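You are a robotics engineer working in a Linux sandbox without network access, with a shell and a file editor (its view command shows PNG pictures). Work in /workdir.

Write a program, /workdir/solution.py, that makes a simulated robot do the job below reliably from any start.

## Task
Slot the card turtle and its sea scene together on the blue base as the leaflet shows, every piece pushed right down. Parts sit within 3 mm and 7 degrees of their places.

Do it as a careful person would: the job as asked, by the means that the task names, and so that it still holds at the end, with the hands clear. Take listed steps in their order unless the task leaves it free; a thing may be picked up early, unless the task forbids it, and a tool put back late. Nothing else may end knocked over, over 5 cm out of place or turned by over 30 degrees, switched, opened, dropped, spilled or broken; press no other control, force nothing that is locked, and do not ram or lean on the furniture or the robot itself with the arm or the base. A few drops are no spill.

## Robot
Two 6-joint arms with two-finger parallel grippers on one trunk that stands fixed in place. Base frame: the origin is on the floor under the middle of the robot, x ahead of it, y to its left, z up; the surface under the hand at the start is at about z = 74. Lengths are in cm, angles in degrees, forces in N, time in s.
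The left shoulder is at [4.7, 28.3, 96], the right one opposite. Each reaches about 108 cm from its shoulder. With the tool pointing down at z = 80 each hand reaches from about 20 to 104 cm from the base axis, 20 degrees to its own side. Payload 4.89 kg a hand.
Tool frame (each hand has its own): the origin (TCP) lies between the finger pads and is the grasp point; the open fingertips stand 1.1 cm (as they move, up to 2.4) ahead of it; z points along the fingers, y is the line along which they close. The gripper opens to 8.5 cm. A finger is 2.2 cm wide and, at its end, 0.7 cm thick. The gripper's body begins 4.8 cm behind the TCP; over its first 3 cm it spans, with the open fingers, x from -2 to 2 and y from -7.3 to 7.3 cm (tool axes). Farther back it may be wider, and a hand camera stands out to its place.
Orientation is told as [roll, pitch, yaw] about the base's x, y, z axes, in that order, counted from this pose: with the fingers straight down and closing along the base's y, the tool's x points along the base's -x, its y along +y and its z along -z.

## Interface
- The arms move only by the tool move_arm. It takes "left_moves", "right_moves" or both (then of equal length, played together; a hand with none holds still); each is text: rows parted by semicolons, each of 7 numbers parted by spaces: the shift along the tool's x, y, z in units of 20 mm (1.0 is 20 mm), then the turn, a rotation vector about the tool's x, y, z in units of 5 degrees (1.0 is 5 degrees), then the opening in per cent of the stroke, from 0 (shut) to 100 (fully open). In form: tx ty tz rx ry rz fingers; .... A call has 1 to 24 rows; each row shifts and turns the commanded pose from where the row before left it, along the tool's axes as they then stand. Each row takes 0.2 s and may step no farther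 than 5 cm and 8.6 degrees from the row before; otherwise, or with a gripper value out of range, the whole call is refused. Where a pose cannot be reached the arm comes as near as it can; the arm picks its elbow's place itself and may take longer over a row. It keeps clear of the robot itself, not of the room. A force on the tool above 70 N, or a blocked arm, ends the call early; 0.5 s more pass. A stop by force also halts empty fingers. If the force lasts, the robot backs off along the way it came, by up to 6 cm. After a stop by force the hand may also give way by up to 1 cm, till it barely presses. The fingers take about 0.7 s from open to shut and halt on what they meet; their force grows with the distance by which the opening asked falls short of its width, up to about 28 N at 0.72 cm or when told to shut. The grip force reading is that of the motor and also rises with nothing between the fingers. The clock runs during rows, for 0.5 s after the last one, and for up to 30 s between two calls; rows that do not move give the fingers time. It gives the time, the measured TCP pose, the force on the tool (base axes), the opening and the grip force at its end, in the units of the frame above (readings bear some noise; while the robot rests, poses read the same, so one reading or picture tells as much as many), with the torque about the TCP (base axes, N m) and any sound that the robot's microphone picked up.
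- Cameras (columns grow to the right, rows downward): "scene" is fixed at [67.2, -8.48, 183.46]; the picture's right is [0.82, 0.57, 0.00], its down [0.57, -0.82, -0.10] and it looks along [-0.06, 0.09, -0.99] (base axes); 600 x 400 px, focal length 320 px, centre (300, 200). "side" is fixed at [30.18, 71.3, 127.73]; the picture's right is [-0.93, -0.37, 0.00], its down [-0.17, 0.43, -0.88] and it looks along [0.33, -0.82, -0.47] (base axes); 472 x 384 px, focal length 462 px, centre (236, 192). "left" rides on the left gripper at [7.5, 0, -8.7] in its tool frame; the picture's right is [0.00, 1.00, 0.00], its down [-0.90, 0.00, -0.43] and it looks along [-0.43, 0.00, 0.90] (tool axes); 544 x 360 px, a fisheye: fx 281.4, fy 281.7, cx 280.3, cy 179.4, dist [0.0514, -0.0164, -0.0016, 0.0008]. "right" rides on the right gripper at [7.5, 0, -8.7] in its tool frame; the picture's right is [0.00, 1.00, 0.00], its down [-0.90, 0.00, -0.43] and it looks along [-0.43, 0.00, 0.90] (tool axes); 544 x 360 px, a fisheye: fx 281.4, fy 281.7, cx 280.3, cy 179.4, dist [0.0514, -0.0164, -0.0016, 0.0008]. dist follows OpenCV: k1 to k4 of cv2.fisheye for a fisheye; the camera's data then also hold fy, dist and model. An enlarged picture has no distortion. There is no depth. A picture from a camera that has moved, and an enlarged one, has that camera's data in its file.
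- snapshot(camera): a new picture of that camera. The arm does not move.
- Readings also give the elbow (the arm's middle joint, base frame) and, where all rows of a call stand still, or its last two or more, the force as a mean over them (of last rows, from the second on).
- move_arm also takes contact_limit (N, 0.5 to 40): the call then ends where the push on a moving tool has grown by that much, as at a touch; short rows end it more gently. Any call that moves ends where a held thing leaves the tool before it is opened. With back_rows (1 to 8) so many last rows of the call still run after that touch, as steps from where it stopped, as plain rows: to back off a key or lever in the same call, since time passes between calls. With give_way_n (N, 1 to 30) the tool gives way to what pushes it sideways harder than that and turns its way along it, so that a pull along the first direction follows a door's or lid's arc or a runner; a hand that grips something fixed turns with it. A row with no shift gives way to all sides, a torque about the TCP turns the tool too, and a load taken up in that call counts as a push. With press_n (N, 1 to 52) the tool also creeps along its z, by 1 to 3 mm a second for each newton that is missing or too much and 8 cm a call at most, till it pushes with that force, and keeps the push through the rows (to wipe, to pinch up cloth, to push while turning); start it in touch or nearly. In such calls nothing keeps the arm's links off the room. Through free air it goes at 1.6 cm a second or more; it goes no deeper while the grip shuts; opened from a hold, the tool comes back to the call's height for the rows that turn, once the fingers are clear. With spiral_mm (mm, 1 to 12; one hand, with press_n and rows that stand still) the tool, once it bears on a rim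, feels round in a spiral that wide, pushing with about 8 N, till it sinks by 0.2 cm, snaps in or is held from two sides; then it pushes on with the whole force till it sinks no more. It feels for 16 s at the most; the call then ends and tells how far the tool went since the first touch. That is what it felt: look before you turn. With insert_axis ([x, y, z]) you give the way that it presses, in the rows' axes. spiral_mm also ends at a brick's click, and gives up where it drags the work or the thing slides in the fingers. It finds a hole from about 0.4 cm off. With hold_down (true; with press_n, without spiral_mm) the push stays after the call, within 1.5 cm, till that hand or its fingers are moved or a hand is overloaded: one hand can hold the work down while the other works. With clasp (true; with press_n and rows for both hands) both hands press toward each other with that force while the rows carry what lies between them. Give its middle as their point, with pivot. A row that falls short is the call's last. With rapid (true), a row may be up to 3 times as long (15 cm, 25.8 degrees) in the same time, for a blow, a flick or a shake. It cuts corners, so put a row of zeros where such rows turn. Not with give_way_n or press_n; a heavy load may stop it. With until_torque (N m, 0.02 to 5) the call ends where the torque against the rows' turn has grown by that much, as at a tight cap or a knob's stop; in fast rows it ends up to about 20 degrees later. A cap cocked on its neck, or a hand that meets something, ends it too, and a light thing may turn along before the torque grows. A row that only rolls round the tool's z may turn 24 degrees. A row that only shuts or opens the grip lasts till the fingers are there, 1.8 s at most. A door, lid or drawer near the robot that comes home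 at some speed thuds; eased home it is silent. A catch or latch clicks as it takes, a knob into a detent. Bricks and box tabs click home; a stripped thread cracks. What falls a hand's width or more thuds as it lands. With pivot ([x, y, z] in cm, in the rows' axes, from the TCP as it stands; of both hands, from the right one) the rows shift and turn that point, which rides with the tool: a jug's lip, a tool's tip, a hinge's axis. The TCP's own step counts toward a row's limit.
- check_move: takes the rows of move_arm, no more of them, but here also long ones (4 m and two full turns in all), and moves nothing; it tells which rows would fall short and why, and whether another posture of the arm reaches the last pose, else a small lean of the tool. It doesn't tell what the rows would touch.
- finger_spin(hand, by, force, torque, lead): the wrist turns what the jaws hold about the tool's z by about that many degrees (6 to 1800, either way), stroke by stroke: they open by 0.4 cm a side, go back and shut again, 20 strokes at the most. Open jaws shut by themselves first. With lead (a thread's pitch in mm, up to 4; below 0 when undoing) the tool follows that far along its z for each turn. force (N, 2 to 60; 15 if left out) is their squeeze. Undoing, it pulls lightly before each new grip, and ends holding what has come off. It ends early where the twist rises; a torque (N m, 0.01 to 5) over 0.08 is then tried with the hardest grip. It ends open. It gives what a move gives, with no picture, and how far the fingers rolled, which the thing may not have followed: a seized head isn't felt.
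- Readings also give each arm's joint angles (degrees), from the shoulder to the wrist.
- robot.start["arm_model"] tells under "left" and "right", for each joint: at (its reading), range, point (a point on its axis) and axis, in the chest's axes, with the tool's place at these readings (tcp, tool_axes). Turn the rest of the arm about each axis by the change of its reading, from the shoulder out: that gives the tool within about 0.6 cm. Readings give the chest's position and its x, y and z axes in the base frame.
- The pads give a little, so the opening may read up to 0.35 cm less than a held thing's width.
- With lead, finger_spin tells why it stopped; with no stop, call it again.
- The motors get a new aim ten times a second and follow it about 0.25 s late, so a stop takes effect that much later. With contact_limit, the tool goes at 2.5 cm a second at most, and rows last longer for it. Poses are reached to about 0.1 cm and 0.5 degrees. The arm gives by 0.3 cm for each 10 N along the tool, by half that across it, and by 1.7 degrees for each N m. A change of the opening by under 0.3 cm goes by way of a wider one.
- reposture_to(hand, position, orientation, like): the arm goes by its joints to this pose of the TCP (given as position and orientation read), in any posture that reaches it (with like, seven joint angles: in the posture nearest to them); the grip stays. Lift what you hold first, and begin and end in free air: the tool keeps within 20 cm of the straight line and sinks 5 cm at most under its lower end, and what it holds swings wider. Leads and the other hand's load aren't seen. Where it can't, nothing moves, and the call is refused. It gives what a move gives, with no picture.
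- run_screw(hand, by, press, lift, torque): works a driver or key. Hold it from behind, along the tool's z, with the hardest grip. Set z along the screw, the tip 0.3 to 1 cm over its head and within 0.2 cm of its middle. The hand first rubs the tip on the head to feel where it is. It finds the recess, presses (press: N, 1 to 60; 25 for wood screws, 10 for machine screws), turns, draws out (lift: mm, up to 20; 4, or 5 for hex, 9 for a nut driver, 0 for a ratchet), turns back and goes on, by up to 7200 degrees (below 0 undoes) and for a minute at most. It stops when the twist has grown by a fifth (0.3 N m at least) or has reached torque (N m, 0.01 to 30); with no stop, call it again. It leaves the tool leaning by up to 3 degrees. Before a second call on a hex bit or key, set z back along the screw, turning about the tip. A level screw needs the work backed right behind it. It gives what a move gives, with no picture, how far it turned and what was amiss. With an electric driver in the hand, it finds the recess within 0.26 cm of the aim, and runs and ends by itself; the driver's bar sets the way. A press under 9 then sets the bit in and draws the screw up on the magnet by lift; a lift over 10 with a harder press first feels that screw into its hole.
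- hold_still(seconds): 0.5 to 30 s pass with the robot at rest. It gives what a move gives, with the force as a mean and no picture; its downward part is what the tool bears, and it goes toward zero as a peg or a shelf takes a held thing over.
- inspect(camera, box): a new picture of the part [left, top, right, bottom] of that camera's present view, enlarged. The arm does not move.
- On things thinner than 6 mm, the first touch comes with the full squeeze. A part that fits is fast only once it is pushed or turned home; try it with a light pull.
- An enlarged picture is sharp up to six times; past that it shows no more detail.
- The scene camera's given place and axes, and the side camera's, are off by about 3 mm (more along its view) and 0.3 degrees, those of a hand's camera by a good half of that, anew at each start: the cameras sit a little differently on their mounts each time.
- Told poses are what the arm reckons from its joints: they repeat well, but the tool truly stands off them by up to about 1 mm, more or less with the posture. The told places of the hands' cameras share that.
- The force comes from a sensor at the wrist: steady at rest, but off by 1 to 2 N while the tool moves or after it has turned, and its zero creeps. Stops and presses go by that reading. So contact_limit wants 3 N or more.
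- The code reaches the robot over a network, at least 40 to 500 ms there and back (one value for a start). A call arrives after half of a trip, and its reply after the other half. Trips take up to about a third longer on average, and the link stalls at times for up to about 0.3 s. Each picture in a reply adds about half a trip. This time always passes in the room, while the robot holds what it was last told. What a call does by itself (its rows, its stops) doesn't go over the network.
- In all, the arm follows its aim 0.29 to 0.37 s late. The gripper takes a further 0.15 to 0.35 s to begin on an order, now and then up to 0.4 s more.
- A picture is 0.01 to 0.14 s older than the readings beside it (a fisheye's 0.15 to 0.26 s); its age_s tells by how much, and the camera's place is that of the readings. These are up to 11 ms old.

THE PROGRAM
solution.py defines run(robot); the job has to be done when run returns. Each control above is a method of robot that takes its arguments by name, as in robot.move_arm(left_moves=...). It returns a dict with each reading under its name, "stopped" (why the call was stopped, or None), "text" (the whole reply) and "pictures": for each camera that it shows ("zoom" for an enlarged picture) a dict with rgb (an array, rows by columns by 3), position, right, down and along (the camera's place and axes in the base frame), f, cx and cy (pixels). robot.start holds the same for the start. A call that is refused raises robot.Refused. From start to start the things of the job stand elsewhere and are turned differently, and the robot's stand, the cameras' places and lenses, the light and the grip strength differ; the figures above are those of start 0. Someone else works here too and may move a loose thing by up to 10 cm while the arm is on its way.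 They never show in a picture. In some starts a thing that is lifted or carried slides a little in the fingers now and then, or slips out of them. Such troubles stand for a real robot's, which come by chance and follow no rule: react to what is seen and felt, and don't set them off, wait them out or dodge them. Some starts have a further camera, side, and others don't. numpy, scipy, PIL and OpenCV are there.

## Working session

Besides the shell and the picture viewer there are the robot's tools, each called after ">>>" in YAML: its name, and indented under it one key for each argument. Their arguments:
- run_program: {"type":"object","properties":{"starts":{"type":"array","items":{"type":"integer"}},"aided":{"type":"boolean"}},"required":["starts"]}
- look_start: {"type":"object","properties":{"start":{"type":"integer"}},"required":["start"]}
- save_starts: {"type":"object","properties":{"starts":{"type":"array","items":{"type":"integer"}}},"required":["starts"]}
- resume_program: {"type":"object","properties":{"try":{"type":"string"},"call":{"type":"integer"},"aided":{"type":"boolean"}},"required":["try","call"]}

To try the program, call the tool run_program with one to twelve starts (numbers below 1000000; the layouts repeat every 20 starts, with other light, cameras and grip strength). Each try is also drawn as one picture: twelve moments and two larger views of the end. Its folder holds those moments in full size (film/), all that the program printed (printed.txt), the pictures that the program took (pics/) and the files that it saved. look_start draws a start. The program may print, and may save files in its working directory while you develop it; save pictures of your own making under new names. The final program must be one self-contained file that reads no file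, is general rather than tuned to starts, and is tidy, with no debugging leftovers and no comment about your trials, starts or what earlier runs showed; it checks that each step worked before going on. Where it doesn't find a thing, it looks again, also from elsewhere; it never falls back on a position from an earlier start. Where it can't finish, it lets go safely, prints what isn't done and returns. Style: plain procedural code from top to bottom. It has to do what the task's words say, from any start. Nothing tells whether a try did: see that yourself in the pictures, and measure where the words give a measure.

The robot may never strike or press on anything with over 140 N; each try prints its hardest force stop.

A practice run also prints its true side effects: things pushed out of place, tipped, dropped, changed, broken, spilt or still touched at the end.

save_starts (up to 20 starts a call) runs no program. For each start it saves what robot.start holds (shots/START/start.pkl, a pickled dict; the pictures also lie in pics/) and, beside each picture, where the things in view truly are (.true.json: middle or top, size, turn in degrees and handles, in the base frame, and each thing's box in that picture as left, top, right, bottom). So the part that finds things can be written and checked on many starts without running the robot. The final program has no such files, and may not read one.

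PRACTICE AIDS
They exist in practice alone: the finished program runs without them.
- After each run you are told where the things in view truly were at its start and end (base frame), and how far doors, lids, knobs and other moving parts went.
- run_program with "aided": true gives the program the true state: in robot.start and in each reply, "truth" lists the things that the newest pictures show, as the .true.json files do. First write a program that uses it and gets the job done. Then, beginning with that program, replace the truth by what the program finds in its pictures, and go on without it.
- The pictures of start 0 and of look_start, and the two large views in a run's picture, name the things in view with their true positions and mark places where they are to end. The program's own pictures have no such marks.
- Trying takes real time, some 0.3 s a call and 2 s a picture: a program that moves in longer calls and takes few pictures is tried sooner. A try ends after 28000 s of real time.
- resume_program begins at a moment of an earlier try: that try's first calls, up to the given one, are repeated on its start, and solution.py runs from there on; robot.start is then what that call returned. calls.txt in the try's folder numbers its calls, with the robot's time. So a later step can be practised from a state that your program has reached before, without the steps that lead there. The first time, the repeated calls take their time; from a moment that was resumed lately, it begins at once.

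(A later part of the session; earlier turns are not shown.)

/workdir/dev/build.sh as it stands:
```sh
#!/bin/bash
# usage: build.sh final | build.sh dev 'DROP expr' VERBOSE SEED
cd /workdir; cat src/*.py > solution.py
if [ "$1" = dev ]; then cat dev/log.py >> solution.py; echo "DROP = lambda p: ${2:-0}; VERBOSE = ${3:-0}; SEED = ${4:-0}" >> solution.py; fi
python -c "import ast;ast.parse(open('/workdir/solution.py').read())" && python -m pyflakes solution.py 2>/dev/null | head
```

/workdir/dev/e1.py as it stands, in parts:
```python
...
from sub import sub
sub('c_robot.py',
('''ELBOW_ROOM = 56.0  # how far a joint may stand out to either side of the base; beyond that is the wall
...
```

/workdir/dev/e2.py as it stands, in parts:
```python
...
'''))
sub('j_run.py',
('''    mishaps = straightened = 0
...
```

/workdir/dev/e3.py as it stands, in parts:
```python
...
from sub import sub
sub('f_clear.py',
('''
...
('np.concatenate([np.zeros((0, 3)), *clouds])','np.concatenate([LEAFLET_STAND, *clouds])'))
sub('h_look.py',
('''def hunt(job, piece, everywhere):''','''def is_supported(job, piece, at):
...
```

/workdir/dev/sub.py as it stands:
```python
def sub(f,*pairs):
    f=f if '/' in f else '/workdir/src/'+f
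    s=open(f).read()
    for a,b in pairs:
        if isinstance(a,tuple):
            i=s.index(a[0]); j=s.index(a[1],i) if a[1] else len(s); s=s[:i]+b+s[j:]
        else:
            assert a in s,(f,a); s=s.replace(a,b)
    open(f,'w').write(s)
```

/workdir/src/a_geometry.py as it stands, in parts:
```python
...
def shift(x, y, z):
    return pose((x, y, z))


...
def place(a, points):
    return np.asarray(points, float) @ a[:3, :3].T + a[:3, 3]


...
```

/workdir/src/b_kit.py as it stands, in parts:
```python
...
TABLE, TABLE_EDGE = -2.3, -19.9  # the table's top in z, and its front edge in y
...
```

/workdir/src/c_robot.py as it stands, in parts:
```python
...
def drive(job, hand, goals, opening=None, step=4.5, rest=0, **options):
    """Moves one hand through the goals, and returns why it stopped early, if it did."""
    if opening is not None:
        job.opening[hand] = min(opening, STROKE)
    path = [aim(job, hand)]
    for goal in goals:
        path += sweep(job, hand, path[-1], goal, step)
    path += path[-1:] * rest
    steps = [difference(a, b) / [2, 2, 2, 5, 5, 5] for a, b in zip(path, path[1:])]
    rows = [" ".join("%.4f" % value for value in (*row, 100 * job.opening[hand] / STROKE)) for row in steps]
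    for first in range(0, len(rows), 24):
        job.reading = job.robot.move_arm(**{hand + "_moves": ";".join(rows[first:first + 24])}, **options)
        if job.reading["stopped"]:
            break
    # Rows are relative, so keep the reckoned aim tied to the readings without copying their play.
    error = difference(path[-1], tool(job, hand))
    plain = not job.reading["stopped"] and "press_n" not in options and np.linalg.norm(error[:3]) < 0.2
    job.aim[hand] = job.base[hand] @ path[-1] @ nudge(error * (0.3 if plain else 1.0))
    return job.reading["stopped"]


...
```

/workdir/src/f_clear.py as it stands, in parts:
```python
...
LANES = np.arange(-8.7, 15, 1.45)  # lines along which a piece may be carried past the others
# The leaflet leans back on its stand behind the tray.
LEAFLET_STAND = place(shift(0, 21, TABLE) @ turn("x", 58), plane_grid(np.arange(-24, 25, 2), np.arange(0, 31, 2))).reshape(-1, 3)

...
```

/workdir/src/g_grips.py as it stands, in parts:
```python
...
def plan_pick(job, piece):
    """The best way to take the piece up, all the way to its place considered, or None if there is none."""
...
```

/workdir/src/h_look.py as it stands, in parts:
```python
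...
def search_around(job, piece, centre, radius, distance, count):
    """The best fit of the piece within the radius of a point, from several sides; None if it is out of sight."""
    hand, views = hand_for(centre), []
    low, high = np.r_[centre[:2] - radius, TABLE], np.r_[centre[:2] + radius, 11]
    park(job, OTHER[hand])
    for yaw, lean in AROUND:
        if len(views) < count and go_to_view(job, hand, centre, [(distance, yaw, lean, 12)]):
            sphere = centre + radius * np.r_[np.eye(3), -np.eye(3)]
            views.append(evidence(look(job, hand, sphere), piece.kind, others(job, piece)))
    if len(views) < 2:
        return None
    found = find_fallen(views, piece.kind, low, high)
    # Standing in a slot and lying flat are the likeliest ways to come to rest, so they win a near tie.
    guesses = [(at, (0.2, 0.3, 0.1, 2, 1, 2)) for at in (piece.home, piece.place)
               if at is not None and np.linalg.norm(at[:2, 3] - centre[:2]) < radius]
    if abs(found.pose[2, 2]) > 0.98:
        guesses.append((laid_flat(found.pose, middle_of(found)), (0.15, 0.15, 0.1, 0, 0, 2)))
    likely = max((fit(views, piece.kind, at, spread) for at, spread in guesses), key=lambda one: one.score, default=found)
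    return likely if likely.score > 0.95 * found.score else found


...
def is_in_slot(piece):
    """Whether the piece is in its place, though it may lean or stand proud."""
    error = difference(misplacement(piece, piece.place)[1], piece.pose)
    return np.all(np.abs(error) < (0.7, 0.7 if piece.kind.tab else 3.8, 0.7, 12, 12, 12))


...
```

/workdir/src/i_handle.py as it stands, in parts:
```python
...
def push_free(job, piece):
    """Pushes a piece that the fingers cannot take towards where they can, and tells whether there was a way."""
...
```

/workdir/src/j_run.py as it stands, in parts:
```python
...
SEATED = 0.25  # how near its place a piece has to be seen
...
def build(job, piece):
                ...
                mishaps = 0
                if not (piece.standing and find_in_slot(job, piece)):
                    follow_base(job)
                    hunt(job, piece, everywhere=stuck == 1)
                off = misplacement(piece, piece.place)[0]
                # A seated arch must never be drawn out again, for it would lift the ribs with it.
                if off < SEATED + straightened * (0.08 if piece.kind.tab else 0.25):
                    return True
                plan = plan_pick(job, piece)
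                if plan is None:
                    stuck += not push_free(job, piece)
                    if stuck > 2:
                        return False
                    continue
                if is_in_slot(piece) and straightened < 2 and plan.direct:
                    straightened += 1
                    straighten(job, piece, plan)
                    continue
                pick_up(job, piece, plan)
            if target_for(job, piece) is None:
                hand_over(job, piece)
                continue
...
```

```bash
cd /workdir && cat dev/resume.py; awk '$2>195 && $2<285' runs/028_start51/calls.txt | tr '\n' ';'; ls runs/028_start51 | grep -v "^v[0-9]"; ls shots | tr '\n' ' '
```

```text
# usage: resume.py 'code' DROP RUN:vN[:parentRUN:skipped] ...  -> writes solution.py, prints the calls to resume from
exec(open('/workdir/dev/common.py').read())
import base64,zlib,subprocess,os
blobs={}
for spec in sys.argv[3:]:
    run_,n,*parent=spec.split(':'); n=int(n); start=run_.split('start')[1]
    d=load(run_,n); st=pickle.load(open(f'/workdir/shots/{start}/start.pkl','rb'))
    for p in st['pictures'].values(): p['rgb']=np.zeros_like(p['rgb'])
    err={}
    for i in range(12,19):
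        e=load(parent[0] if parent else run_,i); err[e['hand']]=inverse(e['view'].told)@e['state']['base'][e['hand']]@e['view'].pose
    call=min((l.split() for l in open(f'/workdir/runs/{run_}/calls.txt') if 'inspect' in l),key=lambda c:abs(float(c[1])-d['state']['reading']['t']))
    print(run_,call,d['tag'],d['state']['reading']['t']); blobs[float(call[1])]=(st,d['state'],err)
blob=base64.b64encode(zlib.compress(pickle.dumps(blobs))).decode()
subprocess.run(['/workdir/dev/build.sh','dev',sys.argv[2]])
open('/workdir/solution.py','a').write(f'''
import base64, zlib
_blobs = pickle.loads(zlib.decompress(base64.b64decode("{blob}")))
_run3 = run
def run(robot):
    global new_job, assemble
    _st, _state, _err = _blobs[min(_blobs, key=lambda t: abs(t - robot.start['t']))]; _new_job = new_job
    class R:
        start = _st
        def __getattr__(s, n): return getattr(robot, n)
    def new_job(_):
        job = _new_job(SimpleNamespace(start=_st)); job.reading = robot.start; job.mount_error = _err
        for k in ('base', 'aim', 'opening', 'balance'): setattr(job, k, _state[k])
        job.pieces = [SimpleNamespace(**dict(vars(q), **dict(p, kind=KINDS[p['kind']]))) for p, q in zip(_state['pieces'], job.pieces)]
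        return job
    def assemble(job):
        piece = job.pieces[_state['cur']]; piece.failed = []
        {sys.argv[1]}
    _run3(R())
''')
95 195.8 s move_arm;96 196.0 s inspect;97 201.9 s move_arm;98 203.6 s move_arm;99 205.1 s move_arm;100 205.2 s inspect;101 217.2 s move_arm;102 218.6 s move_arm;103 220.1 s move_arm;104 223.4 s move_arm;105 224.4 s move_arm;106 226.3 s move_arm;107 228.7 s move_arm;108 232.2 s move_arm;109 236.8 s move_arm;110 238.3 s move_arm;111 243.4 s move_arm;112 244.8 s move_arm;113 248.7 s move_arm;114 250.6 s move_arm;115 252.2 s move_arm;116 253.9 s move_arm;117 255.5 s move_arm;118 260.6 s move_arm;119 261.9 s move_arm;120 263.6 s move_arm;121 267.5 s move_arm;122 269.7 s move_arm;123 272.6 s move_arm;124 274.0 s move_arm;125 274.2 s inspect;126 275.8 s move_arm;127 278.0 s move_arm;128 281.7 s move_arm;129 281.9 s inspect;130 283.8 s move_arm;131 284.0 s inspect;calls.txt
film
film.png
pics
printed.txt
solution.py
0 1 10 11 12 13 14 15 16 17 18 19 2 20 21 23 28 3 39 4 5 6 7 8 9 
```

>>> save_starts:
  starts: [51]

```text
shots/51: start.pkl, pics/000_scene.true.json, pics/000_right.true.json, pics/000_left.true.json, pics/000_side.true.json
```

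```bash
cd /workdir && cat > /tmp/e.py <<'EOF'
exec(open('/workdir/dev/sub.py').read())
sub('j_run.py',
('''                plan = plan_pick(job, piece)
                if plan is None:
                    stuck += not push_free(job, piece)
''','''                plan = plan_pick(job, piece)
                if plan is None and is_in_slot(piece) and off < 2 * SEATED:
                    return True
                if plan is None:
                    stuck += is_in_slot(piece) or not push_free(job, piece)
'''))
sub('h_look.py',
('''    low, high = np.r_[centre[:2] - radius, TABLE], np.r_[centre[:2] + radius, 11]
''','''    low, high = np.r_[centre[:2] - radius, TABLE], np.r_[centre[0] + radius, min(centre[1] + radius, LEAFLET_FOOT), 11]
'''))
sub('f_clear.py',
('''# The leaflet leans back on its stand behind the tray.
LEAFLET_STAND = place(shift(0, 21, TABLE)''','''LEAFLET_FOOT = 21.0  # the leaflet leans back on its stand behind the tray
LEAFLET_STAND = place(shift(0, LEAFLET_FOOT, TABLE)'''))
EOF
python /tmp/e.py; grep -n "FAILED" -B22 runs/028_start47/printed.txt | cut -c1-220
```

```text
33- 501   base [-0.02  0.06  0.21] q 0.52 v53
34- 517   search [-5.65  0.1   1.  ] v56 q 0.84 s 0.17 mid [-5.55  0.02  2.69] at [-5.51  0.03 -0.  ] u[-0.    1.    0.01] n[1.   0.   0.01] []
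35- 544   search [-5.55  0.02  2.69] v60 q 1.09 s 0.22 mid [-5.67  0.11  2.68] at [-5.67  0.1  -0.02] u[-0.  1. -0.] n[1. 0. 0.] []
36- 566   search [-29   0   1] v63 q 0.02 s 0.00 mid [-10.53   7.83  10.09] at [-11.38   7.94   7.53] u[ 0.62  0.77 -0.17] n[ 0.72 -0.64 -0.27] []
37- 591   search [0 0 1] v66 q 0.62 s 0.09 mid [-5.62  0.04  2.66] at [-5.63  0.05 -0.04] u[-0.  1.  0.] n[ 1.  0. -0.] []
38- 622   search [-5.62  0.04  2.66] v70 q 1.09 s 0.22 mid [-5.64  0.1   2.62] at [-5.64  0.1  -0.08] u[-0.  1. -0.] n[ 1.  0. -0.] []
39- 647   search [29  0  1] v73 q 0.00 s 0.00 mid [ 13.33 -12.77   1.81] at [ 13.33 -12.77  -0.89] u[-0.  1.  0.] n[ 1.  0. -0.] []
40- 671   search [-29  14   1] v76 q -0.00 s -0.00 mid [-22.17  -4.76  10.74] at [-23.75  -3.9   12.75] u[-0.33  0.75 -0.58] n[-0.74 -0.59 -0.33] []
41- 694   search [ 0 14  1] v79 q 0.07 s 0.01 mid [-5.57 -0.07  2.51] at [-5.48 -0.07 -0.19] u[-0.  1. -0.] n[1.   0.   0.03] []
42- 713   search [29 14  1] v82 q 0.00 s 0.00 mid [46.02 -4.22  8.21] at [43.51 -3.9   9.15] u[0.16 0.98 0.09] n[-0.33  0.13 -0.93] []
43- 736   search [-29 -14   1] v85 q 0.21 s 0.03 mid [-13.06  -3.64   6.25] at [-14.77  -3.71   8.34] u[-0.11  0.99 -0.05] n[-0.77 -0.12 -0.63] []
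44- 758   search [  0 -14   1] v88 q 0.30 s 0.04 mid [-5.6  -0.01  2.66] at [-5.54  0.04 -0.03] u[-0.    1.    0.02] n[1.   0.   0.02] []
45- 779   search [ 29 -14   1] v91 q 0.00 s 0.00 mid [ 45.79 -15.14  12.36] at [ 44.32 -16.91  13.77] u[0.27 0.45 0.85] n[-0.79  0.6  -0.07] []
46- 779   plan None
47- 779   push_free
48- 779   push None
49- 794   base [-0.04  0.06  0.02] q 0.47 v92
50- 810   search [-5.64  0.1   1.  ] v95 q 0.82 s 0.15 mid [-5.57  0.09  2.67] at [-5.53  0.1  -0.03] u[-0.01  1.    0.  ] n[1.   0.01 0.01] []
51- 837   search [-5.57  0.09  2.67] v99 q 1.10 s 0.22 mid [-5.64  0.1   2.65] at [-5.64  0.1  -0.05] u[-0.  1.  0.] n[ 1.  0. -0.] []
52- 837   plan None
53- 837   push_free
54- 837   push None
55: 837 FAILED small arch
```

```bash
cd /workdir && sed -i 's/min(centre\[1\] + radius, LEAFLET_FOOT), 11/min(centre[1] + radius, LEAFLET_FOOT - 1), 11/' src/h_look.py && python dev/resume.py '
        piece.pose = None
        import pickle as pk
        piece.pose = pose((-11.69, 1.65, 0.15), np.diag([1., -1, -1])); piece.standing = False
        plan = plan_pick(job, piece); pick_up(job, piece, plan); hand_over(job, piece)
        R0 = job.robot
        class L:
            def __getattr__(s, n):
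                f = getattr(R0, n)
                if n != "move_arm": return f
                def g(**k):
                    r = f(**k); key = [x for x in k if x.endswith("moves")][0]; rows = k[key].split(";")
                    print(r["t"], key, len(rows), rows[0], {x: y for x, y in k.items() if x != key}, r[key[:-5] + "wrist_force"], r[key[:-5] + "position"], r[key[:-5] + "joint angles"], r["stopped"])
                    if r["stopped"]: print(r["text"])
                    return r
                return g
        job.robot = L()
        try: insert(job, piece)
        except Trouble as e: print(e); R0.snapshot(camera="scene"); R0.snapshot(camera="left"); R0.snapshot(camera="right")' 0 028_start51:27; python -c "import ast;ast.parse(open('/workdir/solution.py').read())"
```

```text
028_start51 ['100', '205.2', 's', 'inspect'] build hunt search_around 205.1
```

>>> resume_program:
  try: "028_start51"
  call: 100

```text
start 51: the program ran to its end; ended at 298 s after 37 calls; force stops 0; side effects: none; picture: runs/030_start51/film.png
truly, at the start (base frame, cm): long shell rib middle [75.6, 29.9, 79.2], turned -90.0 degrees; short shell rib middle [64.0, 29.7, 78.9], turned -90.0 degrees; short shell rib middle [64.0, -35.7, 78.9], turned -90.0 degrees; large shell arch middle [69.8, 29.7, 78.7], turned -90.0 degrees; medium shell arch middle [58.2, 30.3, 78.5], turned -90.0 degrees; medium shell arch middle [58.2, -35.3, 78.5], turned -90.0 degrees; small shell arch middle [52.4, 29.3, 78.0], turned -90.0 degrees; small shell arch middle [52.4, -34.9, 78.0], turned -90.0 degrees; turtle head middle [69.8, 18.7, 78.9], turned -90.0 degrees; turtle tail middle [52.4, -26.3, 77.4], turned -90.0 degrees; large flipper middle [58.2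, 19.0, 77.6], turned -90.0 degrees; large flipper middle [69.8, -28.5, 77.6], turned -90.0 degrees; small flipper middle [52.4, 20.3, 77.2], turned -90.0 degrees; small flipper middle [58.2, -25.0, 77.2], turned -90.0 degrees; seaweed frond middle [75.6, 16.7, 80.7], turned -90.0 degrees; seaweed frond middle [75.6, -25.3, 80.7], turned -90.0 degrees
truly, at the end (base frame, cm): long shell rib middle [75.6, 29.9, 79.2], turned -90.0 degrees; short shell rib middle [67.3, -24.7, 79.4], turned 178.0 degrees; short shell rib middle [64.0, -35.7, 78.9], turned -90.0 degrees; large shell arch middle [69.8, 29.7, 78.7], turned -90.0 degrees; medium shell arch middle [58.2, 30.3, 78.5], turned -90.0 degrees; medium shell arch middle [58.2, -35.3, 78.5], turned -90.0 degrees; small shell arch middle [52.4, 29.3, 78.0], turned -90.0 degrees; small shell arch middle [52.4, -34.9, 78.0], turned -90.0 degrees; turtle head middle [69.8, 18.7, 78.9], turned -90.0 degrees; turtle tail middle [52.4, -26.3, 77.4], turned -90.0 degrees; large flipper middle [58.2, 19.0, 77.6], turned -90.0 degrees; large flipper middle [69.8, -28.5, 77.6], turned -90.0 degrees; small flipper middle [52.4, 20.3, 77.2], turned -90.0 degrees; small flipper middle [58.2, -25.0, 77.2], turned -90.0 degrees; seaweed frond middle [75.6, 16.7, 80.7], turned -90.0 degrees; seaweed frond middle [75.6, -25.3, 80.7], turned -90.0 degrees
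................................................................................................................................................................................................................................................................................................................................................................................................................................................................................................................................................................................................................................................................................................................................................................................................................................................................................................................................................................................................................................................................................................................................................................................................................................................................................................................................................................................................................................................................................................................................................................................................................................................................................................................................................................................................................................................................................................................................................................................................................................................................................................................................................................................................................................................................................................................................................................................................................................................................................................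...................................................................................................
```

```bash
cd /workdir && grep -v "^\.\.\.\.\." runs/030_start51/printed.txt | cut -c1-420
```

```text
 205   plan left cost 3.96 width 5.5 depth 0.15 lean 0 tip [-4.1   2.54  0.47] ax [0. 0. 1.] open 6.9
 223   took [-0.02 -0.03  0.1   0.4  -0.17 -0.13] 5.51 [-1.1, 0.0, 2.1]
 225   meet [-18.9   -4.71   6.47] lean 45 taker tip [ 0.    2.61 -0.  ] [ 0. -1. -0.]
 251   handed over
252.4 right_moves 1 -0.0308 -0.7013 -0.7039 -0.0000 0.0000 0.0000 0.0000 {'contact_limit': 10} [0.2, 0.0, -0.7] [61.77, 13.01, 88.37] [22.4, 49.5, 0.0, 63.0, 94.7, 48.2, 156.9] None
258.0 right_moves 24 -0.0938 0.1731 -0.1678 -0.2718 -0.0189 -1.3980 0.0000 {'contact_limit': 10} [4.2, 6.6, -7.6] [65.23, 2.66, 88.22] [21.6, 41.3, 0.0, 71.9, 107.1, 75.0, 13.5] stopped in row 23 (right hand): the force on the tool changed by as much as was asked; the commanded pose now lies on the row's line, as far along as the tool got
t: 258.0
left_position: [53.16, 17.13, 91.63]
left_orientation: [-45.0, -5.3, 32.6]
left_wrist_force: [-0.4, -0.2, 0.0]
left_moment: [0.01, -0.03, 0.04]
left_opening: 6.55
left_grip_force: 0.1
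left_joint angles: [-3.3, 10.6, 0.0, 139.8, 180.2, 54.2, 36.9]
left_elbow: [13.89, 41.79, 137.79]
right_position: [65.23, 2.66, 88.22]
right_orientation: [13.2, 9.4, 8.4]
right_wrist_force: [4.2, 6.6, -7.6]
right_moment: [-0.71, 0.71, 0.17]
right_opening: 0.29
right_grip_force: 38.1
right_joint angles: [21.6, 41.3, 0.0, 71.9, 107.1, 75.0, 13.5]
right_elbow: [31.79, -30.98, 128.0]
right joints allow a turn about the tool's z of: [160.0, -180.0]
chest position: [-0.01, -0.0, 96.0]
chest axes: [[1.0, 0.0, 0.0], [0.0, 1.0, 0.0], [0.0, 0.0, 1.0]]
stopped in row 23 (right hand): the force on the tool changed by as much as was asked; the commanded pose now lies on the row's line, as far along as the tool got
the right hand stopped in row 23 (right hand): the force on the tool changed by as much as was asked; the commanded pose now lies on the row's line, as far along as the tool got
261.5 left_moves 8 -0.4549 0.2900 -1.0950 -1.1300 0.0686 0.7823 76.6021 {} [2.0, 1.2, -0.6] [50.07, 33.79, 101.38] [-6.9, -5.9, 0.0, 114.8, 109.0, 89.8, -7.2] None
263.0 left_moves 3 -0.0038 0.0029 -0.0045 -0.0045 0.0124 -0.0042 76.6021 {} [1.8, 1.7, -0.9] [50.08, 33.8, 101.38] [-6.8, -5.9, 0.0, 114.8, 109.1, 90.0, -7.0] None
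 263   put_down
264.5 right_moves 1 0.1303 0.1800 -0.7654 0.0000 0.0000 -0.0000 0.0000 {'contact_limit': 10} [0.3, -0.1, -0.2] [65.23, 2.66, 89.84] [21.6, 40.3, 0.0, 71.0, 105.3, 75.0, 13.6] None
276.3 right_moves 7 0.1742 -1.8941 -0.4152 0.0002 0.0002 -0.0008 0.0000 {'contact_limit': 10} [-0.6, 0.9, 0.4] [66.73, -24.57, 89.8] [-0.8, 29.0, 0.0, 88.6, 106.2, 78.4, -9.2] None
279.2 right_moves 12 -0.0409 -0.0561 0.2397 0.0001 0.0001 -0.0006 0.0000 {'contact_limit': 5} [-0.1, -0.6, 1.9] [66.7, -24.54, 85.33] [-0.8, 32.1, 0.0, 91.1, 111.7, 78.4, -9.2] stopped in row 11 (right hand): the force on the tool changed by as much as was asked; the commanded pose now lies on the row's line, as far along as the tool got
t: 279.2
left_position: [50.15, 33.75, 101.39]
left_orientation: [0.1, -0.2, -0.2]
left_wrist_force: [1.2, 1.8, -0.7]
left_moment: [-0.26, 0.2, -0.01]
left_opening: 6.55
left_grip_force: 0.0
left_joint angles: [-6.7, -5.8, 0.0, 114.7, 109.1, 90.0, -7.0]
left_elbow: [1.81, 40.82, 138.31]
right_position: [66.7, -24.54, 85.33]
right_orientation: [13.3, 9.5, 8.3]
right_wrist_force: [-0.1, -0.6, 1.9]
right_moment: [0.14, 0.0, -0.04]
right_opening: 0.29
right_grip_force: 38.2
right_joint angles: [-0.8, 32.1, 0.0, 91.1, 111.7, 78.4, -9.2]
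right_elbow: [28.6, -41.6, 132.02]
right joints allow a turn about the tool's z of: [180.0, -160.0]
chest position: [-0.01, -0.0, 96.0]
chest axes: [[1.0, 0.0, 0.0], [0.0, 1.0, 0.0], [0.0, 0.0, 1.0]]
stopped in row 11 (right hand): the force on the tool changed by as much as was asked; the commanded pose now lies on the row's line, as far along as the tool got
280.7 right_moves 3 0.0826 0.1137 -0.4798 -0.0000 0.0000 -0.0000 0.0000 {} [0.3, -0.2, -0.6] [66.72, -24.53, 86.39] [-0.8, 31.3, 0.0, 90.6, 110.6, 78.4, -9.2] None
282.3 right_moves 11 -0.0314 -0.0425 0.1749 0.0016 -0.0008 -0.0020 0.0000 {'contact_limit': 4} [-0.7, 0.3, 2.1] [66.67, -24.54, 85.36] [-0.8, 32.0, 0.0, 91.2, 111.8, 78.4, -9.2] stopped in row 5 (right hand): the force on the tool changed by as much as was asked; the commanded pose now lies on the row's line, as far along as the tool got
t: 282.3
left_position: [50.15, 33.75, 101.39]
left_orientation: [0.1, -0.2, -0.2]
left_wrist_force: [1.3, 1.4, -0.7]
left_moment: [-0.22, 0.22, -0.03]
left_opening: 6.55
left_grip_force: 0.0
left_joint angles: [-6.7, -5.8, 0.0, 114.7, 109.1, 90.0, -7.0]
left_elbow: [1.81, 40.82, 138.31]
right_position: [66.67, -24.54, 85.36]
right_orientation: [13.3, 9.5, 8.3]
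right_wrist_force: [-0.7, 0.3, 2.1]
right_moment: [0.02, -0.09, -0.01]
right_opening: 0.29
right_grip_force: 38.5
right_joint angles: [-0.8, 32.0, 0.0, 91.2, 111.8, 78.4, -9.2]
right_elbow: [28.5, -41.59, 132.03]
right joints allow a turn about the tool's z of: [180.0, -160.0]
chest position: [-0.01, -0.0, 96.0]
chest axes: [[1.0, 0.0, 0.0], [0.0, 1.0, 0.0], [0.0, 0.0, 1.0]]
stopped in row 5 (right hand): the force on the tool changed by as much as was asked; the commanded pose now lies on the row's line, as far along as the tool got
284.4 right_moves 3 -0.0000 0.0000 -0.0000 -0.0000 -0.0000 0.0000 27.0588 {} [-0.9, -0.8, 0.2] [66.67, -24.54, 85.37] [-0.8, 32.0, 0.0, 91.2, 111.8, 78.4, -9.2] None
286.1 right_moves 4 -0.0000 0.0000 -0.7500 -0.0000 0.0000 -0.0000 27.0588 {} [-0.1, 0.0, 0.0] [67.83, -25.77, 91.06] [-1.8, 29.3, 0.0, 85.9, 103.7, 78.6, -10.2] None
288.1 right_moves 6 1.7606 -0.8115 -0.7768 0.4073 -0.3610 0.2437 27.0588 {} [-0.3, -1.0, 1.6] [50.02, -40.09, 101.27] [-15.4, -7.1, 0.0, 116.0, 109.1, 89.6, -15.3] None
289.6 right_moves 3 0.0047 -0.0036 -0.0062 0.0200 0.0172 -0.0003 27.0588 {} [-0.5, -0.9, 0.7] [50.02, -40.1, 101.29] [-15.3, -7.0, 0.0, 115.9, 109.0, 90.0, -15.1] None
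Not in place: short rib, long rib, short rib, large arch, medium arch, medium arch, small arch, small arch, head, tail, large flipper, small flipper, large flipper, small flipper, sign, seaweed, seaweed, coral, starfish, fish
292.4 right_moves 9 -0.0433 2.0532 -0.1408 0.1590 -0.4270 0.0110 100.0000 {} [0.0, -1.0, 0.7] [50.83, -3.13, 103.71] [32.4, 7.9, 0.0, 103.9, 128.6, 100.9, 30.9] None
293.9 right_moves 3 -0.0132 -0.0036 -0.0135 -0.0202 -0.0068 0.0046 100.0000 {} [-0.3, -0.4, 0.8] [50.82, -3.14, 103.71] [32.3, 7.8, 0.0, 103.9, 128.6, 100.8, 30.9] None
296.8 right_moves 9 0.0874 -2.0534 0.1189 0.1571 0.4276 -0.0102 100.0000 {} [-0.2, -0.5, 1.0] [50.05, -40.12, 101.28] [-15.4, -6.9, 0.0, 115.8, 109.0, 89.6, -15.5] None
298.3 right_moves 3 0.0092 0.0009 -0.0047 0.0200 0.0052 0.0176 100.0000 {} [-0.3, -0.6, 1.2] [50.05, -40.11, 101.29] [-15.3, -6.8, 0.0, 115.7, 108.8, 89.9, -15.4] None
real 158.1350061893463
```

```bash
cd /workdir && python dev/resume.py '
        piece.pose = pose((-11.69, 1.65, 0.15), np.diag([1., -1, -1])); piece.standing = False
        plan = plan_pick(job, piece); pick_up(job, piece, plan); hand_over(job, piece)
        hand = piece.hand; a = shift(0, 0, 2) @ aim(job, hand); b = shift(0, 0, 3) @ target_for(job, piece) @ piece.grip.pose; b[2, 3] = a[2, 3]
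        def rep(tag):
            r = job.reading; print(tag, r["t"], r["right_wrist_force"], r["right_moment"], r["left_wrist_force"], r["right_position"], r["right_orientation"], r["right_joint angles"], (r["stopped"] or "")[:20])
        drive(job, hand, [a]); rep("a")
        path = sweep(job, hand, a, b, 4.5)
        for i in range(3, len(path), 3): drive(job, hand, [path[i]]); rep("step %d" % i)
        drive(job, hand, [b]); rep("b")
        drive(job, hand, [a], contact_limit=10); rep("back care"); drive(job, hand, [a], rest=3); rep("a")
        drive(job, hand, [b], contact_limit=10); rep("care"); job.reading = job.robot.hold_still(seconds=0.5); rep("still"); job.reading = job.robot.hold_still(seconds=2); rep("still"); job.robot.snapshot(camera="scene")
        drive(job, hand, [a], rest=3); rep("a")
        drive(job, hand, [b], contact_limit=10, step=0.25); rep("slow care")
        drive(job, hand, [a], rest=3); rep("a")
        drive(job, hand, [b], contact_limit=16); rep("care 16")
        raise TimeoutError' 0 028_start51:27; python -c "import ast;ast.parse(open('/workdir/solution.py').read())"
```

```text
028_start51 ['100', '205.2', 's', 'inspect'] build hunt search_around 205.1
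```

>>> resume_program:
  try: "028_start51"
  call: 100

```text
start 51: the program ran to its end; ended at 327 s after 42 calls; force stops 0; side effects: st rib0 is still touched; picture: runs/031_start51/film.png
truly, at the start (base frame, cm): long shell rib middle [75.6, 29.9, 79.2], turned -90.0 degrees; short shell rib middle [64.0, 29.7, 78.9], turned -90.0 degrees; short shell rib middle [64.0, -35.7, 78.9], turned -90.0 degrees; large shell arch middle [69.8, 29.7, 78.7], turned -90.0 degrees; medium shell arch middle [58.2, 30.3, 78.5], turned -90.0 degrees; medium shell arch middle [58.2, -35.3, 78.5], turned -90.0 degrees; small shell arch middle [52.4, 29.3, 78.0], turned -90.0 degrees; small shell arch middle [52.4, -34.9, 78.0], turned -90.0 degrees; turtle head middle [69.8, 18.7, 78.9], turned -90.0 degrees; turtle tail middle [52.4, -26.3, 77.4], turned -90.0 degrees; large flipper middle [58.2, 19.0, 77.6], turned -90.0 degrees; large flipper middle [69.8, -28.5, 77.6], turned -90.0 degrees; small flipper middle [52.4, 20.3, 77.2], turned -90.0 degrees; small flipper middle [58.2, -25.0, 77.2], turned -90.0 degrees; seaweed frond middle [75.6, 16.7, 80.7], turned -90.0 degrees; seaweed frond middle [75.6, -25.3, 80.7], turned -90.0 degrees
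truly, at the end (base frame, cm): long shell rib middle [75.6, 29.9, 79.2], turned -90.0 degrees; short shell rib middle [67.1, -2.8, 85.8], turned -90.0 degrees; short shell rib middle [64.0, -35.7, 78.9], turned -90.0 degrees; large shell arch middle [69.8, 29.7, 78.7], turned -90.0 degrees; medium shell arch middle [58.2, 30.3, 78.5], turned -90.0 degrees; medium shell arch middle [58.2, -35.3, 78.5], turned -90.0 degrees; small shell arch middle [52.4, 29.3, 78.0], turned -90.0 degrees; small shell arch middle [52.4, -34.9, 78.0], turned -90.0 degrees; turtle head middle [69.8, 18.7, 78.9], turned -90.0 degrees; turtle tail middle [52.4, -26.3, 77.4], turned -90.0 degrees; large flipper middle [58.2, 19.0, 77.6], turned -90.0 degrees; large flipper middle [69.8, -28.5, 77.6], turned -90.0 degrees; small flipper middle [52.4, 20.3, 77.2], turned -90.0 degrees; small flipper middle [58.2, -25.0, 77.2], turned -90.0 degrees; seaweed frond middle [75.6, 16.7, 80.7], turned -90.0 degrees; seaweed frond middle [75.6, -25.3, 80.7], turned -90.0 degrees
....................................................................................................................................................................................................................................................................................................................................................................................................................................................................................................................................................................................................................................................................................................................................................................................................................................................................................................................................................................................................................................................................................................................................................................................................................................................................................................................................................................................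...............................................................................................................................................................................................................................................................................................................................................................................................................................................................................................................................................................................................................................................................................................................................................................................................................................................................................................................................................................................................................................................................................................................................................................................................................
```

```bash
cd /workdir && d=$(ls -d runs/*_start51 | tail -1); echo $d; grep -v "^\.\.\.\.\." $d/printed.txt | cut -c1-250
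```

```text
runs/031_start51
 205   plan left cost 3.96 width 5.5 depth 0.15 lean 0 tip [-4.1   2.54  0.47] ax [0. 0. 1.] open 6.9
 223   took [ 0.03 -0.01  0.07 -0.    0.13 -0.03] 5.51 [-0.3, -0.3, 2.4]
 226   meet [-18.9   -4.71   6.47] lean 45 taker tip [ 0.    2.61 -0.  ] [ 0. -1. -0.]
 252   handed over
a 252.6 [0.7, 1.3, -1.0] [-0.06, 0.16, 0.11] [0.0, 0.4, 0.4] [61.91, 13.04, 88.29] [-45.3, -1.9, -140.3] [22.3, 50.0, 0.0, 62.2, 93.8, 47.8, 156.3] 
step 3 254.3 [0.6, 2.3, -1.7] [-0.18, 0.2, 0.13] [0.3, 0.4, 0.8] [62.6, 11.15, 88.39] [-36.8, 15.2, -118.0] [22.2, 48.4, 0.0, 63.1, 95.5, 53.5, 129.9] 
step 6 255.7 [0.6, 2.1, -2.4] [-0.12, 0.21, 0.12] [0.3, 0.0, 0.3] [63.08, 9.64, 88.38] [-26.7, 24.5, -97.7] [22.0, 47.0, 0.0, 64.6, 97.4, 57.0, 109.6] 
step 9 257.2 [1.4, 3.2, -3.7] [-0.22, 0.37, 0.17] [-0.1, 0.2, 0.1] [63.52, 8.21, 88.37] [-14.0, 28.4, -74.8] [21.9, 45.7, 0.0, 66.0, 99.3, 60.9, 89.8] 
step 12 258.6 [1.9, 4.2, -4.6] [-0.34, 0.46, 0.19] [-0.1, 0.3, 0.2] [64.0, 6.7, 88.28] [-1.6, 27.3, -50.2] [21.7, 44.5, 0.0, 67.4, 101.2, 64.7, 69.2] 
step 15 260.1 [2.6, 5.9, -5.5] [-0.58, 0.55, 0.24] [-0.1, 0.0, 0.2] [64.49, 5.23, 88.31] [7.2, 22.2, -27.4] [21.7, 43.4, 0.0, 68.6, 102.7, 68.5, 48.8] 
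step 18 261.6 [4.7, 6.5, -6.7] [-0.68, 0.82, 0.24] [0.6, -0.2, 0.5] [64.91, 3.72, 88.34] [12.2, 14.6, -6.5] [21.7, 42.0, 0.0, 70.7, 105.6, 72.4, 28.6] 
step 21 263.0 [4.4, 8.0, -9.1] [-0.87, 0.82, 0.17] [0.3, 0.0, 0.6] [65.38, 2.25, 88.33] [13.1, 7.8, 13.7] [21.6, 41.0, 0.0, 72.0, 107.2, 76.0, 8.1] 
step 24 264.5 [5.9, 7.9, -9.9] [-0.92, 0.95, 0.09] [0.2, 0.0, 0.1] [65.88, 0.77, 88.31] [10.8, 2.0, 34.2] [21.7, 40.0, 0.0, 73.6, 109.3, 79.9, -12.7] 
step 27 265.9 [6.3, 9.4, -10.7] [-1.21, 0.96, -0.02] [-0.1, 0.0, 0.2] [66.3, -0.68, 88.4] [6.7, -1.1, 54.8] [21.7, 39.0, 0.0, 75.3, 111.5, 83.7, -33.3] 
step 30 267.5 [6.8, 9.6, -12.2] [-1.29, 0.96, -0.15] [0.0, -0.1, 0.2] [66.82, -2.2, 88.34] [2.2, -1.4, 75.8] [21.8, 38.1, 0.0, 77.3, 114.4, 87.6, -54.1] 
b 269.0 [7.3, 9.7, -13.1] [-1.36, 0.95, -0.25] [0.1, -0.1, 0.5] [67.08, -3.22, 88.29] [-0.1, 0.1, 89.9] [21.8, 37.5, 0.0, 78.6, 116.1, 90.2, -68.1] 
back care 273.6 [-4.3, -4.7, 7.1] [0.26, -0.75, -0.24] [-0.2, 0.1, 0.2] [64.47, 5.0, 88.32] [8.7, 21.4, -24.1] [21.5, 43.0, 0.0, 69.3, 103.5, 68.6, 45.6] stopped in row 19 (r
a 278.4 [-7.2, -9.9, 12.4] [0.05, -1.48, -0.98] [0.3, -0.4, 0.0] [61.94, 13.04, 88.37] [-45.0, -2.1, -140.2] [22.4, 50.0, 0.0, 62.0, 93.5, 48.2, 156.4] 
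care 283.4 [3.5, 5.4, -6.3] [-0.53, 0.63, 0.21] [-0.1, 0.0, 0.1] [64.72, 4.14, 88.35] [10.9, 16.9, -11.8] [21.8, 42.5, 0.0, 69.8, 104.2, 71.6, 33.9] stopped in row 20 (r
still 284.6 [3.4, 5.4, -6.4] [-0.54, 0.62, 0.22] [0.1, -0.2, 0.4] [64.72, 4.12, 88.33] [11.0, 16.9, -11.9] [21.8, 42.4, 0.0, 69.9, 104.3, 71.6, 34.0] 
still 287.2 [3.8, 5.7, -6.2] [-0.59, 0.67, 0.24] [0.0, -0.2, 0.2] [64.73, 4.12, 88.33] [11.0, 16.9, -11.9] [21.8, 42.4, 0.0, 69.9, 104.3, 71.6, 34.0] 
a 292.6 [0.1, -0.5, 0.1] [0.01, -0.03, -0.01] [0.3, 0.3, 0.6] [61.94, 13.04, 88.42] [-45.6, -1.8, -140.1] [22.3, 50.1, 0.0, 62.0, 93.3, 47.6, 155.8] 
slow care 309.0 [2.7, 2.6, -4.5] [-0.32, 0.35, -0.08] [0.1, 0.1, 0.1] [67.2, -3.18, 88.34] [-0.2, 0.0, 89.9] [21.8, 37.6, 0.0, 78.4, 116.2, 90.1, -68.1] 
a 317.9 [-4.0, -7.1, 8.6] [0.09, -0.96, -0.63] [-0.2, 0.3, 0.0] [61.97, 13.04, 88.35] [-45.2, -2.0, -139.8] [22.4, 50.2, 0.0, 61.5, 92.9, 48.1, 155.7] 
care 16 326.6 [2.0, 1.9, -3.6] [-0.21, 0.22, -0.06] [0.1, 0.0, 0.1] [67.12, -3.14, 88.29] [-0.2, 0.0, 89.9] [21.8, 37.5, 0.0, 78.6, 116.3, 90.1, -68.1] 
TIME CAP
```

```bash
cd /workdir && cat > /tmp/e.py <<'EOF'
exec(open('/workdir/dev/sub.py').read())
sub('c_robot.py',
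('''    for first in range(0, len(rows), 24):
        job.reading = job.robot.move_arm(**{hand + "_moves": ";".join(rows[first:first + 24])}, **options)
''','''    # The force reading drifts as the tool turns, so a move that goes by feel turns only so far in one call.
    count = 8 if "contact_limit" in options and np.abs(steps)[:, 3:].max() > 0.5 else 24
    for first in range(0, len(rows), count):
        job.reading = job.robot.move_arm(**{hand + "_moves": ";".join(rows[first:first + count])}, **options)
'''))
EOF
python /tmp/e.py && dev/build.sh dev '0.22' 0 7
```

```text
(no output)
```

>>> run_program:
  starts: [49,52,53,54,55,56,57,58,59,60,61,62]

```text
start 49: the program ran to its end; ended at 1384 s after 666 calls; force stops 0; side effects: none; picture: runs/032_start49/film.png
truly, at the start (base frame, cm): long shell rib middle [70.6, 39.9, 79.2], turned -90.0 degrees; short shell rib middle [59.0, 39.7, 78.9], turned -90.0 degrees; short shell rib middle [59.0, -25.7, 78.9], turned -90.0 degrees; large shell arch middle [64.8, 39.7, 78.7], turned -90.0 degrees; medium shell arch middle [53.2, 40.3, 78.5], turned -90.0 degrees; medium shell arch middle [53.2, -25.3, 78.5], turned -90.0 degrees; small shell arch middle [47.4, 39.3, 78.0], turned -90.0 degrees; small shell arch middle [47.4, -24.9, 78.0], turned -90.0 degrees; turtle head middle [64.8, 28.7, 78.9], turned -90.0 degrees; turtle tail middle [47.4, -16.3, 77.4], turned -90.0 degrees; large flipper middle [53.2, 29.0, 77.6], turned -90.0 degrees; large flipper middle [64.8, -18.5, 77.6], turned -90.0 degrees; small flipper middle [47.4, 30.3, 77.2], turned -90.0 degrees; small flipper middle [53.2, -15.0, 77.2], turned -90.0 degrees; seaweed frond middle [70.6, 26.7, 80.7],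 turned -90.0 degrees; seaweed frond middle [70.6, -15.3, 80.7], turned -90.0 degrees
truly, at the end (base frame, cm): long shell rib middle [59.1, 7.1, 79.2], turned -91.0 degrees; short shell rib middle [56.1, 7.1, 78.9], turned -91.0 degrees; short shell rib middle [62.1, 7.1, 78.9], turned -91.0 degrees; large shell arch middle [59.0, 7.1, 79.7], turned 0.0 degrees; medium shell arch middle [59.1, 9.8, 79.5], turned 0.0 degrees; medium shell arch middle [59.0, 4.4, 79.5], turned 180.0 degrees; small shell arch middle [59.1, 12.5, 79.0], turned 180.0 degrees; small shell arch middle [59.0, 1.7, 79.0], turned -180.0 degrees; turtle head middle [59.0, 17.6, 78.9], turned -90.0 degrees; turtle tail middle [59.1, -2.7, 77.4], turned -90.0 degrees; large flipper middle [51.8, 11.5, 77.6], turned -90.0 degrees; large flipper middle [66.4, 11.5, 77.6], turned -90.0 degrees; small flipper middle [51.8, 2.0, 77.2], turned -90.0 degrees; small flipper middle [66.3, 1.9, 77.2], turned -90.0 degrees; seaweed frond middle [69.2, 17.9, 80.7], turned 90.0 degrees; seaweed frond middle [69.2, -3.7, 80.7], turned -90.0 degrees
..................................................................................................................................................................................................................................................................................................................................................................................................................................................................................................................................................................................................................................................................................................................................................................................................................................................................................................................................................................................................................................................................................................................................................................................................................................................................................................................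.................................................................................................................................................................................................................................................................................................................................................................................................................................................................................................................................................................................................................................................................................................................................................................................................................................................................................................................................................................................................................................................................................................................................................................................................................................................................................

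start 52: the program ran to its end; ended at 1545 s after 744 calls; force stops 0; side effects: none; picture: runs/032_start52/film.png
truly, at the start (base frame, cm): long shell rib middle [80.6, 24.9, 79.2], turned -90.0 degrees; short shell rib middle [69.0, 24.7, 78.9], turned -90.0 degrees; short shell rib middle [69.0, -40.7, 78.9], turned -90.0 degrees; large shell arch middle [74.8, 24.7, 78.7], turned -90.0 degrees; medium shell arch middle [63.2, 25.3, 78.5], turned -90.0 degrees; medium shell arch middle [63.2, -40.3, 78.5], turned -90.0 degrees; small shell arch middle [57.4, 24.3, 78.0], turned -90.0 degrees; small shell arch middle [57.4, -39.9, 78.0], turned -90.0 degrees; turtle head middle [74.8, 13.7, 78.9], turned -90.0 degrees; turtle tail middle [57.4, -31.3, 77.4], turned -90.0 degrees; large flipper middle [63.2, 14.0, 77.6], turned -90.0 degrees; large flipper middle [74.8, -33.5, 77.6], turned -90.0 degrees; small flipper middle [57.4, 15.3, 77.2], turned -90.0 degrees; small flipper middle [63.2, -30.0, 77.2], turned -90.0 degrees; seaweed frond middle [80.6, 11.7, 80.7], turned -90.0 degrees; seaweed frond middle [80.6, -30.3, 80.7], turned -90.0 degrees
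truly, at the end (base frame, cm): long shell rib middle [69.0, -8.0, 79.2], turned -90.0 degrees; short shell rib middle [72.0, -8.0, 78.9], turned -90.0 degrees; short shell rib middle [66.0, -8.0, 78.9], turned -90.0 degrees; large shell arch middle [69.0, -7.9, 79.7], turned -180.0 degrees; medium shell arch middle [69.0, -5.3, 79.5], turned 0.0 degrees; medium shell arch middle [69.0, -10.7, 79.5], turned 0.0 degrees; small shell arch middle [69.0, -2.6, 79.0], turned 0.0 degrees; small shell arch middle [69.0, -13.4, 79.0], turned -180.0 degrees; turtle head middle [69.0, 2.6, 78.9], turned -90.0 degrees; turtle tail middle [69.0, -17.7, 77.4], turned -90.0 degrees; large flipper middle [61.7, -3.6, 77.6], turned -90.0 degrees; large flipper middle [76.3, -3.5, 77.6], turned -90.0 degrees; small flipper middle [61.7, -13.1, 77.2], turned -90.0 degrees; small flipper middle [76.3, -13.1, 77.2], turned -90.0 degrees; seaweed frond middle [79.1, 2.9, 80.7], turned -90.0 degrees; seaweed frond middle [79.2, -18.8, 80.7], turned -90.0 degrees
...........................................................................................................................................................................................................................................................................................................................................................................................................................................................................................................................................................................................................................................................................................................................................................................................................................................................................................................................................................................................................................................................................................................................................................................................................................................................................................................................................................................................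........................................................................................................................................................................................................................................................................................................................................................................................................................................................................................................................................................................................................................................................................................................................................................................................................................................................................................................................................................................................................................................................................................................................................................................................................

start 53: the program ran to its end; ended at 2114 s after 994 calls; force stops 0; side effects: none; picture: runs/032_start53/film.png
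truly, at the start (base frame, cm): long shell rib middle [80.6, 39.9, 79.2], turned -90.0 degrees; short shell rib middle [69.0, 39.7, 78.9], turned -90.0 degrees; short shell rib middle [69.0, -25.7, 78.9], turned -90.0 degrees; large shell arch middle [74.8, 39.7, 78.7], turned -90.0 degrees; medium shell arch middle [63.2, 40.3, 78.5], turned -90.0 degrees; medium shell arch middle [63.2, -25.3, 78.5], turned -90.0 degrees; small shell arch middle [57.4, 39.3, 78.0], turned -90.0 degrees; small shell arch middle [57.4, -24.9, 78.0], turned -90.0 degrees; turtle head middle [74.8, 28.7, 78.9], turned -90.0 degrees; turtle tail middle [57.4, -16.3, 77.4], turned -90.0 degrees; large flipper middle [63.2, 29.0, 77.6], turned -90.0 degrees; large flipper middle [74.8, -18.5, 77.6], turned -90.0 degrees; small flipper middle [57.4, 30.3, 77.2], turned -90.0 degrees; small flipper middle [63.2, -15.0, 77.2], turned -90.0 degrees; seaweed frond middle [80.6, 26.7, 80.7], turned -90.0 degrees; seaweed frond middle [80.6, -15.3, 80.7], turned -90.0 degrees
truly, at the end (base frame, cm): long shell rib middle [69.0, 7.0, 79.2], turned -90.0 degrees; short shell rib middle [72.0, 7.0, 78.9], turned -90.0 degrees; short shell rib middle [66.0, 7.0, 78.9], turned -90.0 degrees; large shell arch middle [69.0, 7.0, 79.7], turned -180.0 degrees; medium shell arch middle [69.0, 9.7, 79.5], turned -180.0 degrees; medium shell arch middle [68.9, 4.3, 79.5], turned 0.0 degrees; small shell arch middle [69.0, 12.4, 79.0], turned 0.0 degrees; small shell arch middle [68.9, 1.6, 79.0], turned 0.0 degrees; turtle head middle [69.0, 17.6, 78.9], turned -90.0 degrees; turtle tail middle [69.0, -2.7, 77.4], turned -90.0 degrees; large flipper middle [61.7, 11.4, 77.6], turned -90.0 degrees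; large flipper middle [76.3, 11.5, 77.6], turned -89.0 degrees; small flipper middle [61.8, 1.9, 77.2], turned -90.0 degrees; small flipper middle [76.3, 1.9, 77.2], turned -90.0 degrees; seaweed frond middle [79.1, 17.8, 80.7], turned -90.0 degrees; seaweed frond middle [79.1, -3.8, 80.7], turned -90.0 degrees
......................................................................................................................................................................................................................................................................................................................................................................................................................................................................................................................................................................................................................................................................................................................................................................................................................................................................................................................................................................................................................................................................................................................................................................................................................................................................................................................................................................................................................................................................................................................................................................................................................................................................................................................................................................................................................................................................................................................................................................................................................................................................................................................................................................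.............................................................................................................................................................................................................................................................................................................................................................................................................................

start 54: the program ran to its end; ended at 1248 s after 700 calls; force stops 0; side effects: none; picture: runs/032_start54/film.png
truly, at the start (base frame, cm): long shell rib middle [80.6, 29.9, 79.2], turned -90.0 degrees; short shell rib middle [69.0, 29.7, 78.9], turned -90.0 degrees; short shell rib middle [69.0, -35.7, 78.9], turned -90.0 degrees; large shell arch middle [74.8, 29.7, 78.7], turned -90.0 degrees; medium shell arch middle [63.2, 30.3, 78.5], turned -90.0 degrees; medium shell arch middle [63.2, -35.3, 78.5], turned -90.0 degrees; small shell arch middle [57.4, 29.3, 78.0], turned -90.0 degrees; small shell arch middle [57.4, -34.9, 78.0], turned -90.0 degrees; turtle head middle [74.8, 18.7, 78.9], turned -90.0 degrees; turtle tail middle [57.4, -26.3, 77.4], turned -90.0 degrees; large flipper middle [63.2, 19.0, 77.6], turned -90.0 degrees; large flipper middle [74.8, -28.5, 77.6], turned -90.0 degrees; small flipper middle [57.4, 20.3, 77.2], turned -90.0 degrees; small flipper middle [63.2, -25.0, 77.2], turned -90.0 degrees; seaweed frond middle [80.6, 16.7, 80.7], turned -90.0 degrees; seaweed frond middle [80.6, -25.3, 80.7], turned -90.0 degrees
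truly, at the end (base frame, cm): long shell rib middle [69.0, -3.0, 79.2], turned -89.0 degrees; short shell rib middle [72.0, -3.0, 78.9], turned -89.0 degrees; short shell rib middle [66.0, -3.0, 78.9], turned -89.0 degrees; large shell arch middle [69.0, -3.0, 79.7], turned 0.0 degrees; medium shell arch middle [69.0, -0.3, 79.5], turned 0.0 degrees; medium shell arch middle [69.1, -5.7, 79.5], turned 0.0 degrees; small shell arch middle [68.9, 2.4, 79.0], turned 0.0 degrees; small shell arch middle [69.1, -8.5, 79.0], turned 0.0 degrees; turtle head middle [69.0, 7.7, 78.9], turned -89.0 degrees; turtle tail middle [69.0, -12.7, 77.4], turned -90.0 degrees; large flipper middle [61.7, 1.5, 77.6], turned -90.0 degrees; large flipper middle [76.3, 1.5, 77.6], turned -90.0 degrees; small flipper middle [61.7, -8.2, 77.2], turned -89.0 degrees; small flipper middle [76.3, -8.1, 77.2], turned -90.0 degrees; seaweed frond middle [79.1, 7.8, 80.7], turned -90.0 degrees; seaweed frond middle [79.1, -13.7, 80.7], turned -90.0 degrees
........................................................................................................................................................................................................................................................................................................................................................................................................................................................................................................................................................................................................................................................................................................................................................................................................................................................................................................................................................................................................................................................................................................................................................................................................................................................................................................................................................................................................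...........................................................................................................................................................................................................................................................................................................................................................................................................................................................................................................................................................................................................................................................................................................................................................................................................................................................................................................................................................................................................................................................................................................................................................................................

start 55: the program ran to its end; ended at 1894 s after 969 calls; force stops 0; side effects: none; picture: runs/032_start55/film.png
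truly, at the start (base frame, cm): long shell rib middle [75.6, 29.9, 79.2], turned -90.0 degrees; short shell rib middle [64.0, 29.7, 78.9], turned -90.0 degrees; short shell rib middle [64.0, -35.7, 78.9], turned -90.0 degrees; large shell arch middle [69.8, 29.7, 78.7], turned -90.0 degrees; medium shell arch middle [58.2, 30.3, 78.5], turned -90.0 degrees; medium shell arch middle [58.2, -35.3, 78.5], turned -90.0 degrees; small shell arch middle [52.4, 29.3, 78.0], turned -90.0 degrees; small shell arch middle [52.4, -34.9, 78.0], turned -90.0 degrees; turtle head middle [69.8, 18.7, 78.9], turned -90.0 degrees; turtle tail middle [52.4, -26.3, 77.4], turned -90.0 degrees; large flipper middle [58.2, 19.0, 77.6], turned -90.0 degrees; large flipper middle [69.8, -28.5, 77.6], turned -90.0 degrees; small flipper middle [52.4, 20.3, 77.2], turned -90.0 degrees; small flipper middle [58.2, -25.0, 77.2], turned -90.0 degrees; seaweed frond middle [75.6, 16.7, 80.7], turned -90.0 degrees; seaweed frond middle [75.6, -25.3, 80.7], turned -90.0 degrees
truly, at the end (base frame, cm): long shell rib middle [64.0, -3.0, 79.2], turned -90.0 degrees; short shell rib middle [61.0, -3.0, 78.9], turned -90.0 degrees; short shell rib middle [67.0, -3.0, 78.9], turned -90.0 degrees; large shell arch middle [64.0, -3.0, 79.7], turned 0.0 degrees; medium shell arch middle [64.0, -0.3, 79.5], turned -180.0 degrees; medium shell arch middle [64.0, -5.7, 79.5], turned 0.0 degrees; small shell arch middle [64.0, 2.4, 79.0], turned 0.0 degrees; small shell arch middle [63.9, -8.3, 79.0], turned -180.0 degrees; turtle head middle [64.0, 7.6, 78.9], turned -90.0 degrees; turtle tail middle [64.0, -12.7, 77.4], turned -90.0 degrees; large flipper middle [56.6, 1.4, 77.6], turned -90.0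 degrees; large flipper middle [71.3, 1.4, 77.6], turned -90.0 degrees; small flipper middle [56.7, -8.2, 77.2], turned -90.0 degrees; small flipper middle [71.3, -8.1, 77.2], turned -90.0 degrees; seaweed frond middle [74.1, 7.8, 80.7], turned -90.0 degrees; seaweed frond middle [74.1, -13.8, 80.7], turned -90.0 degrees
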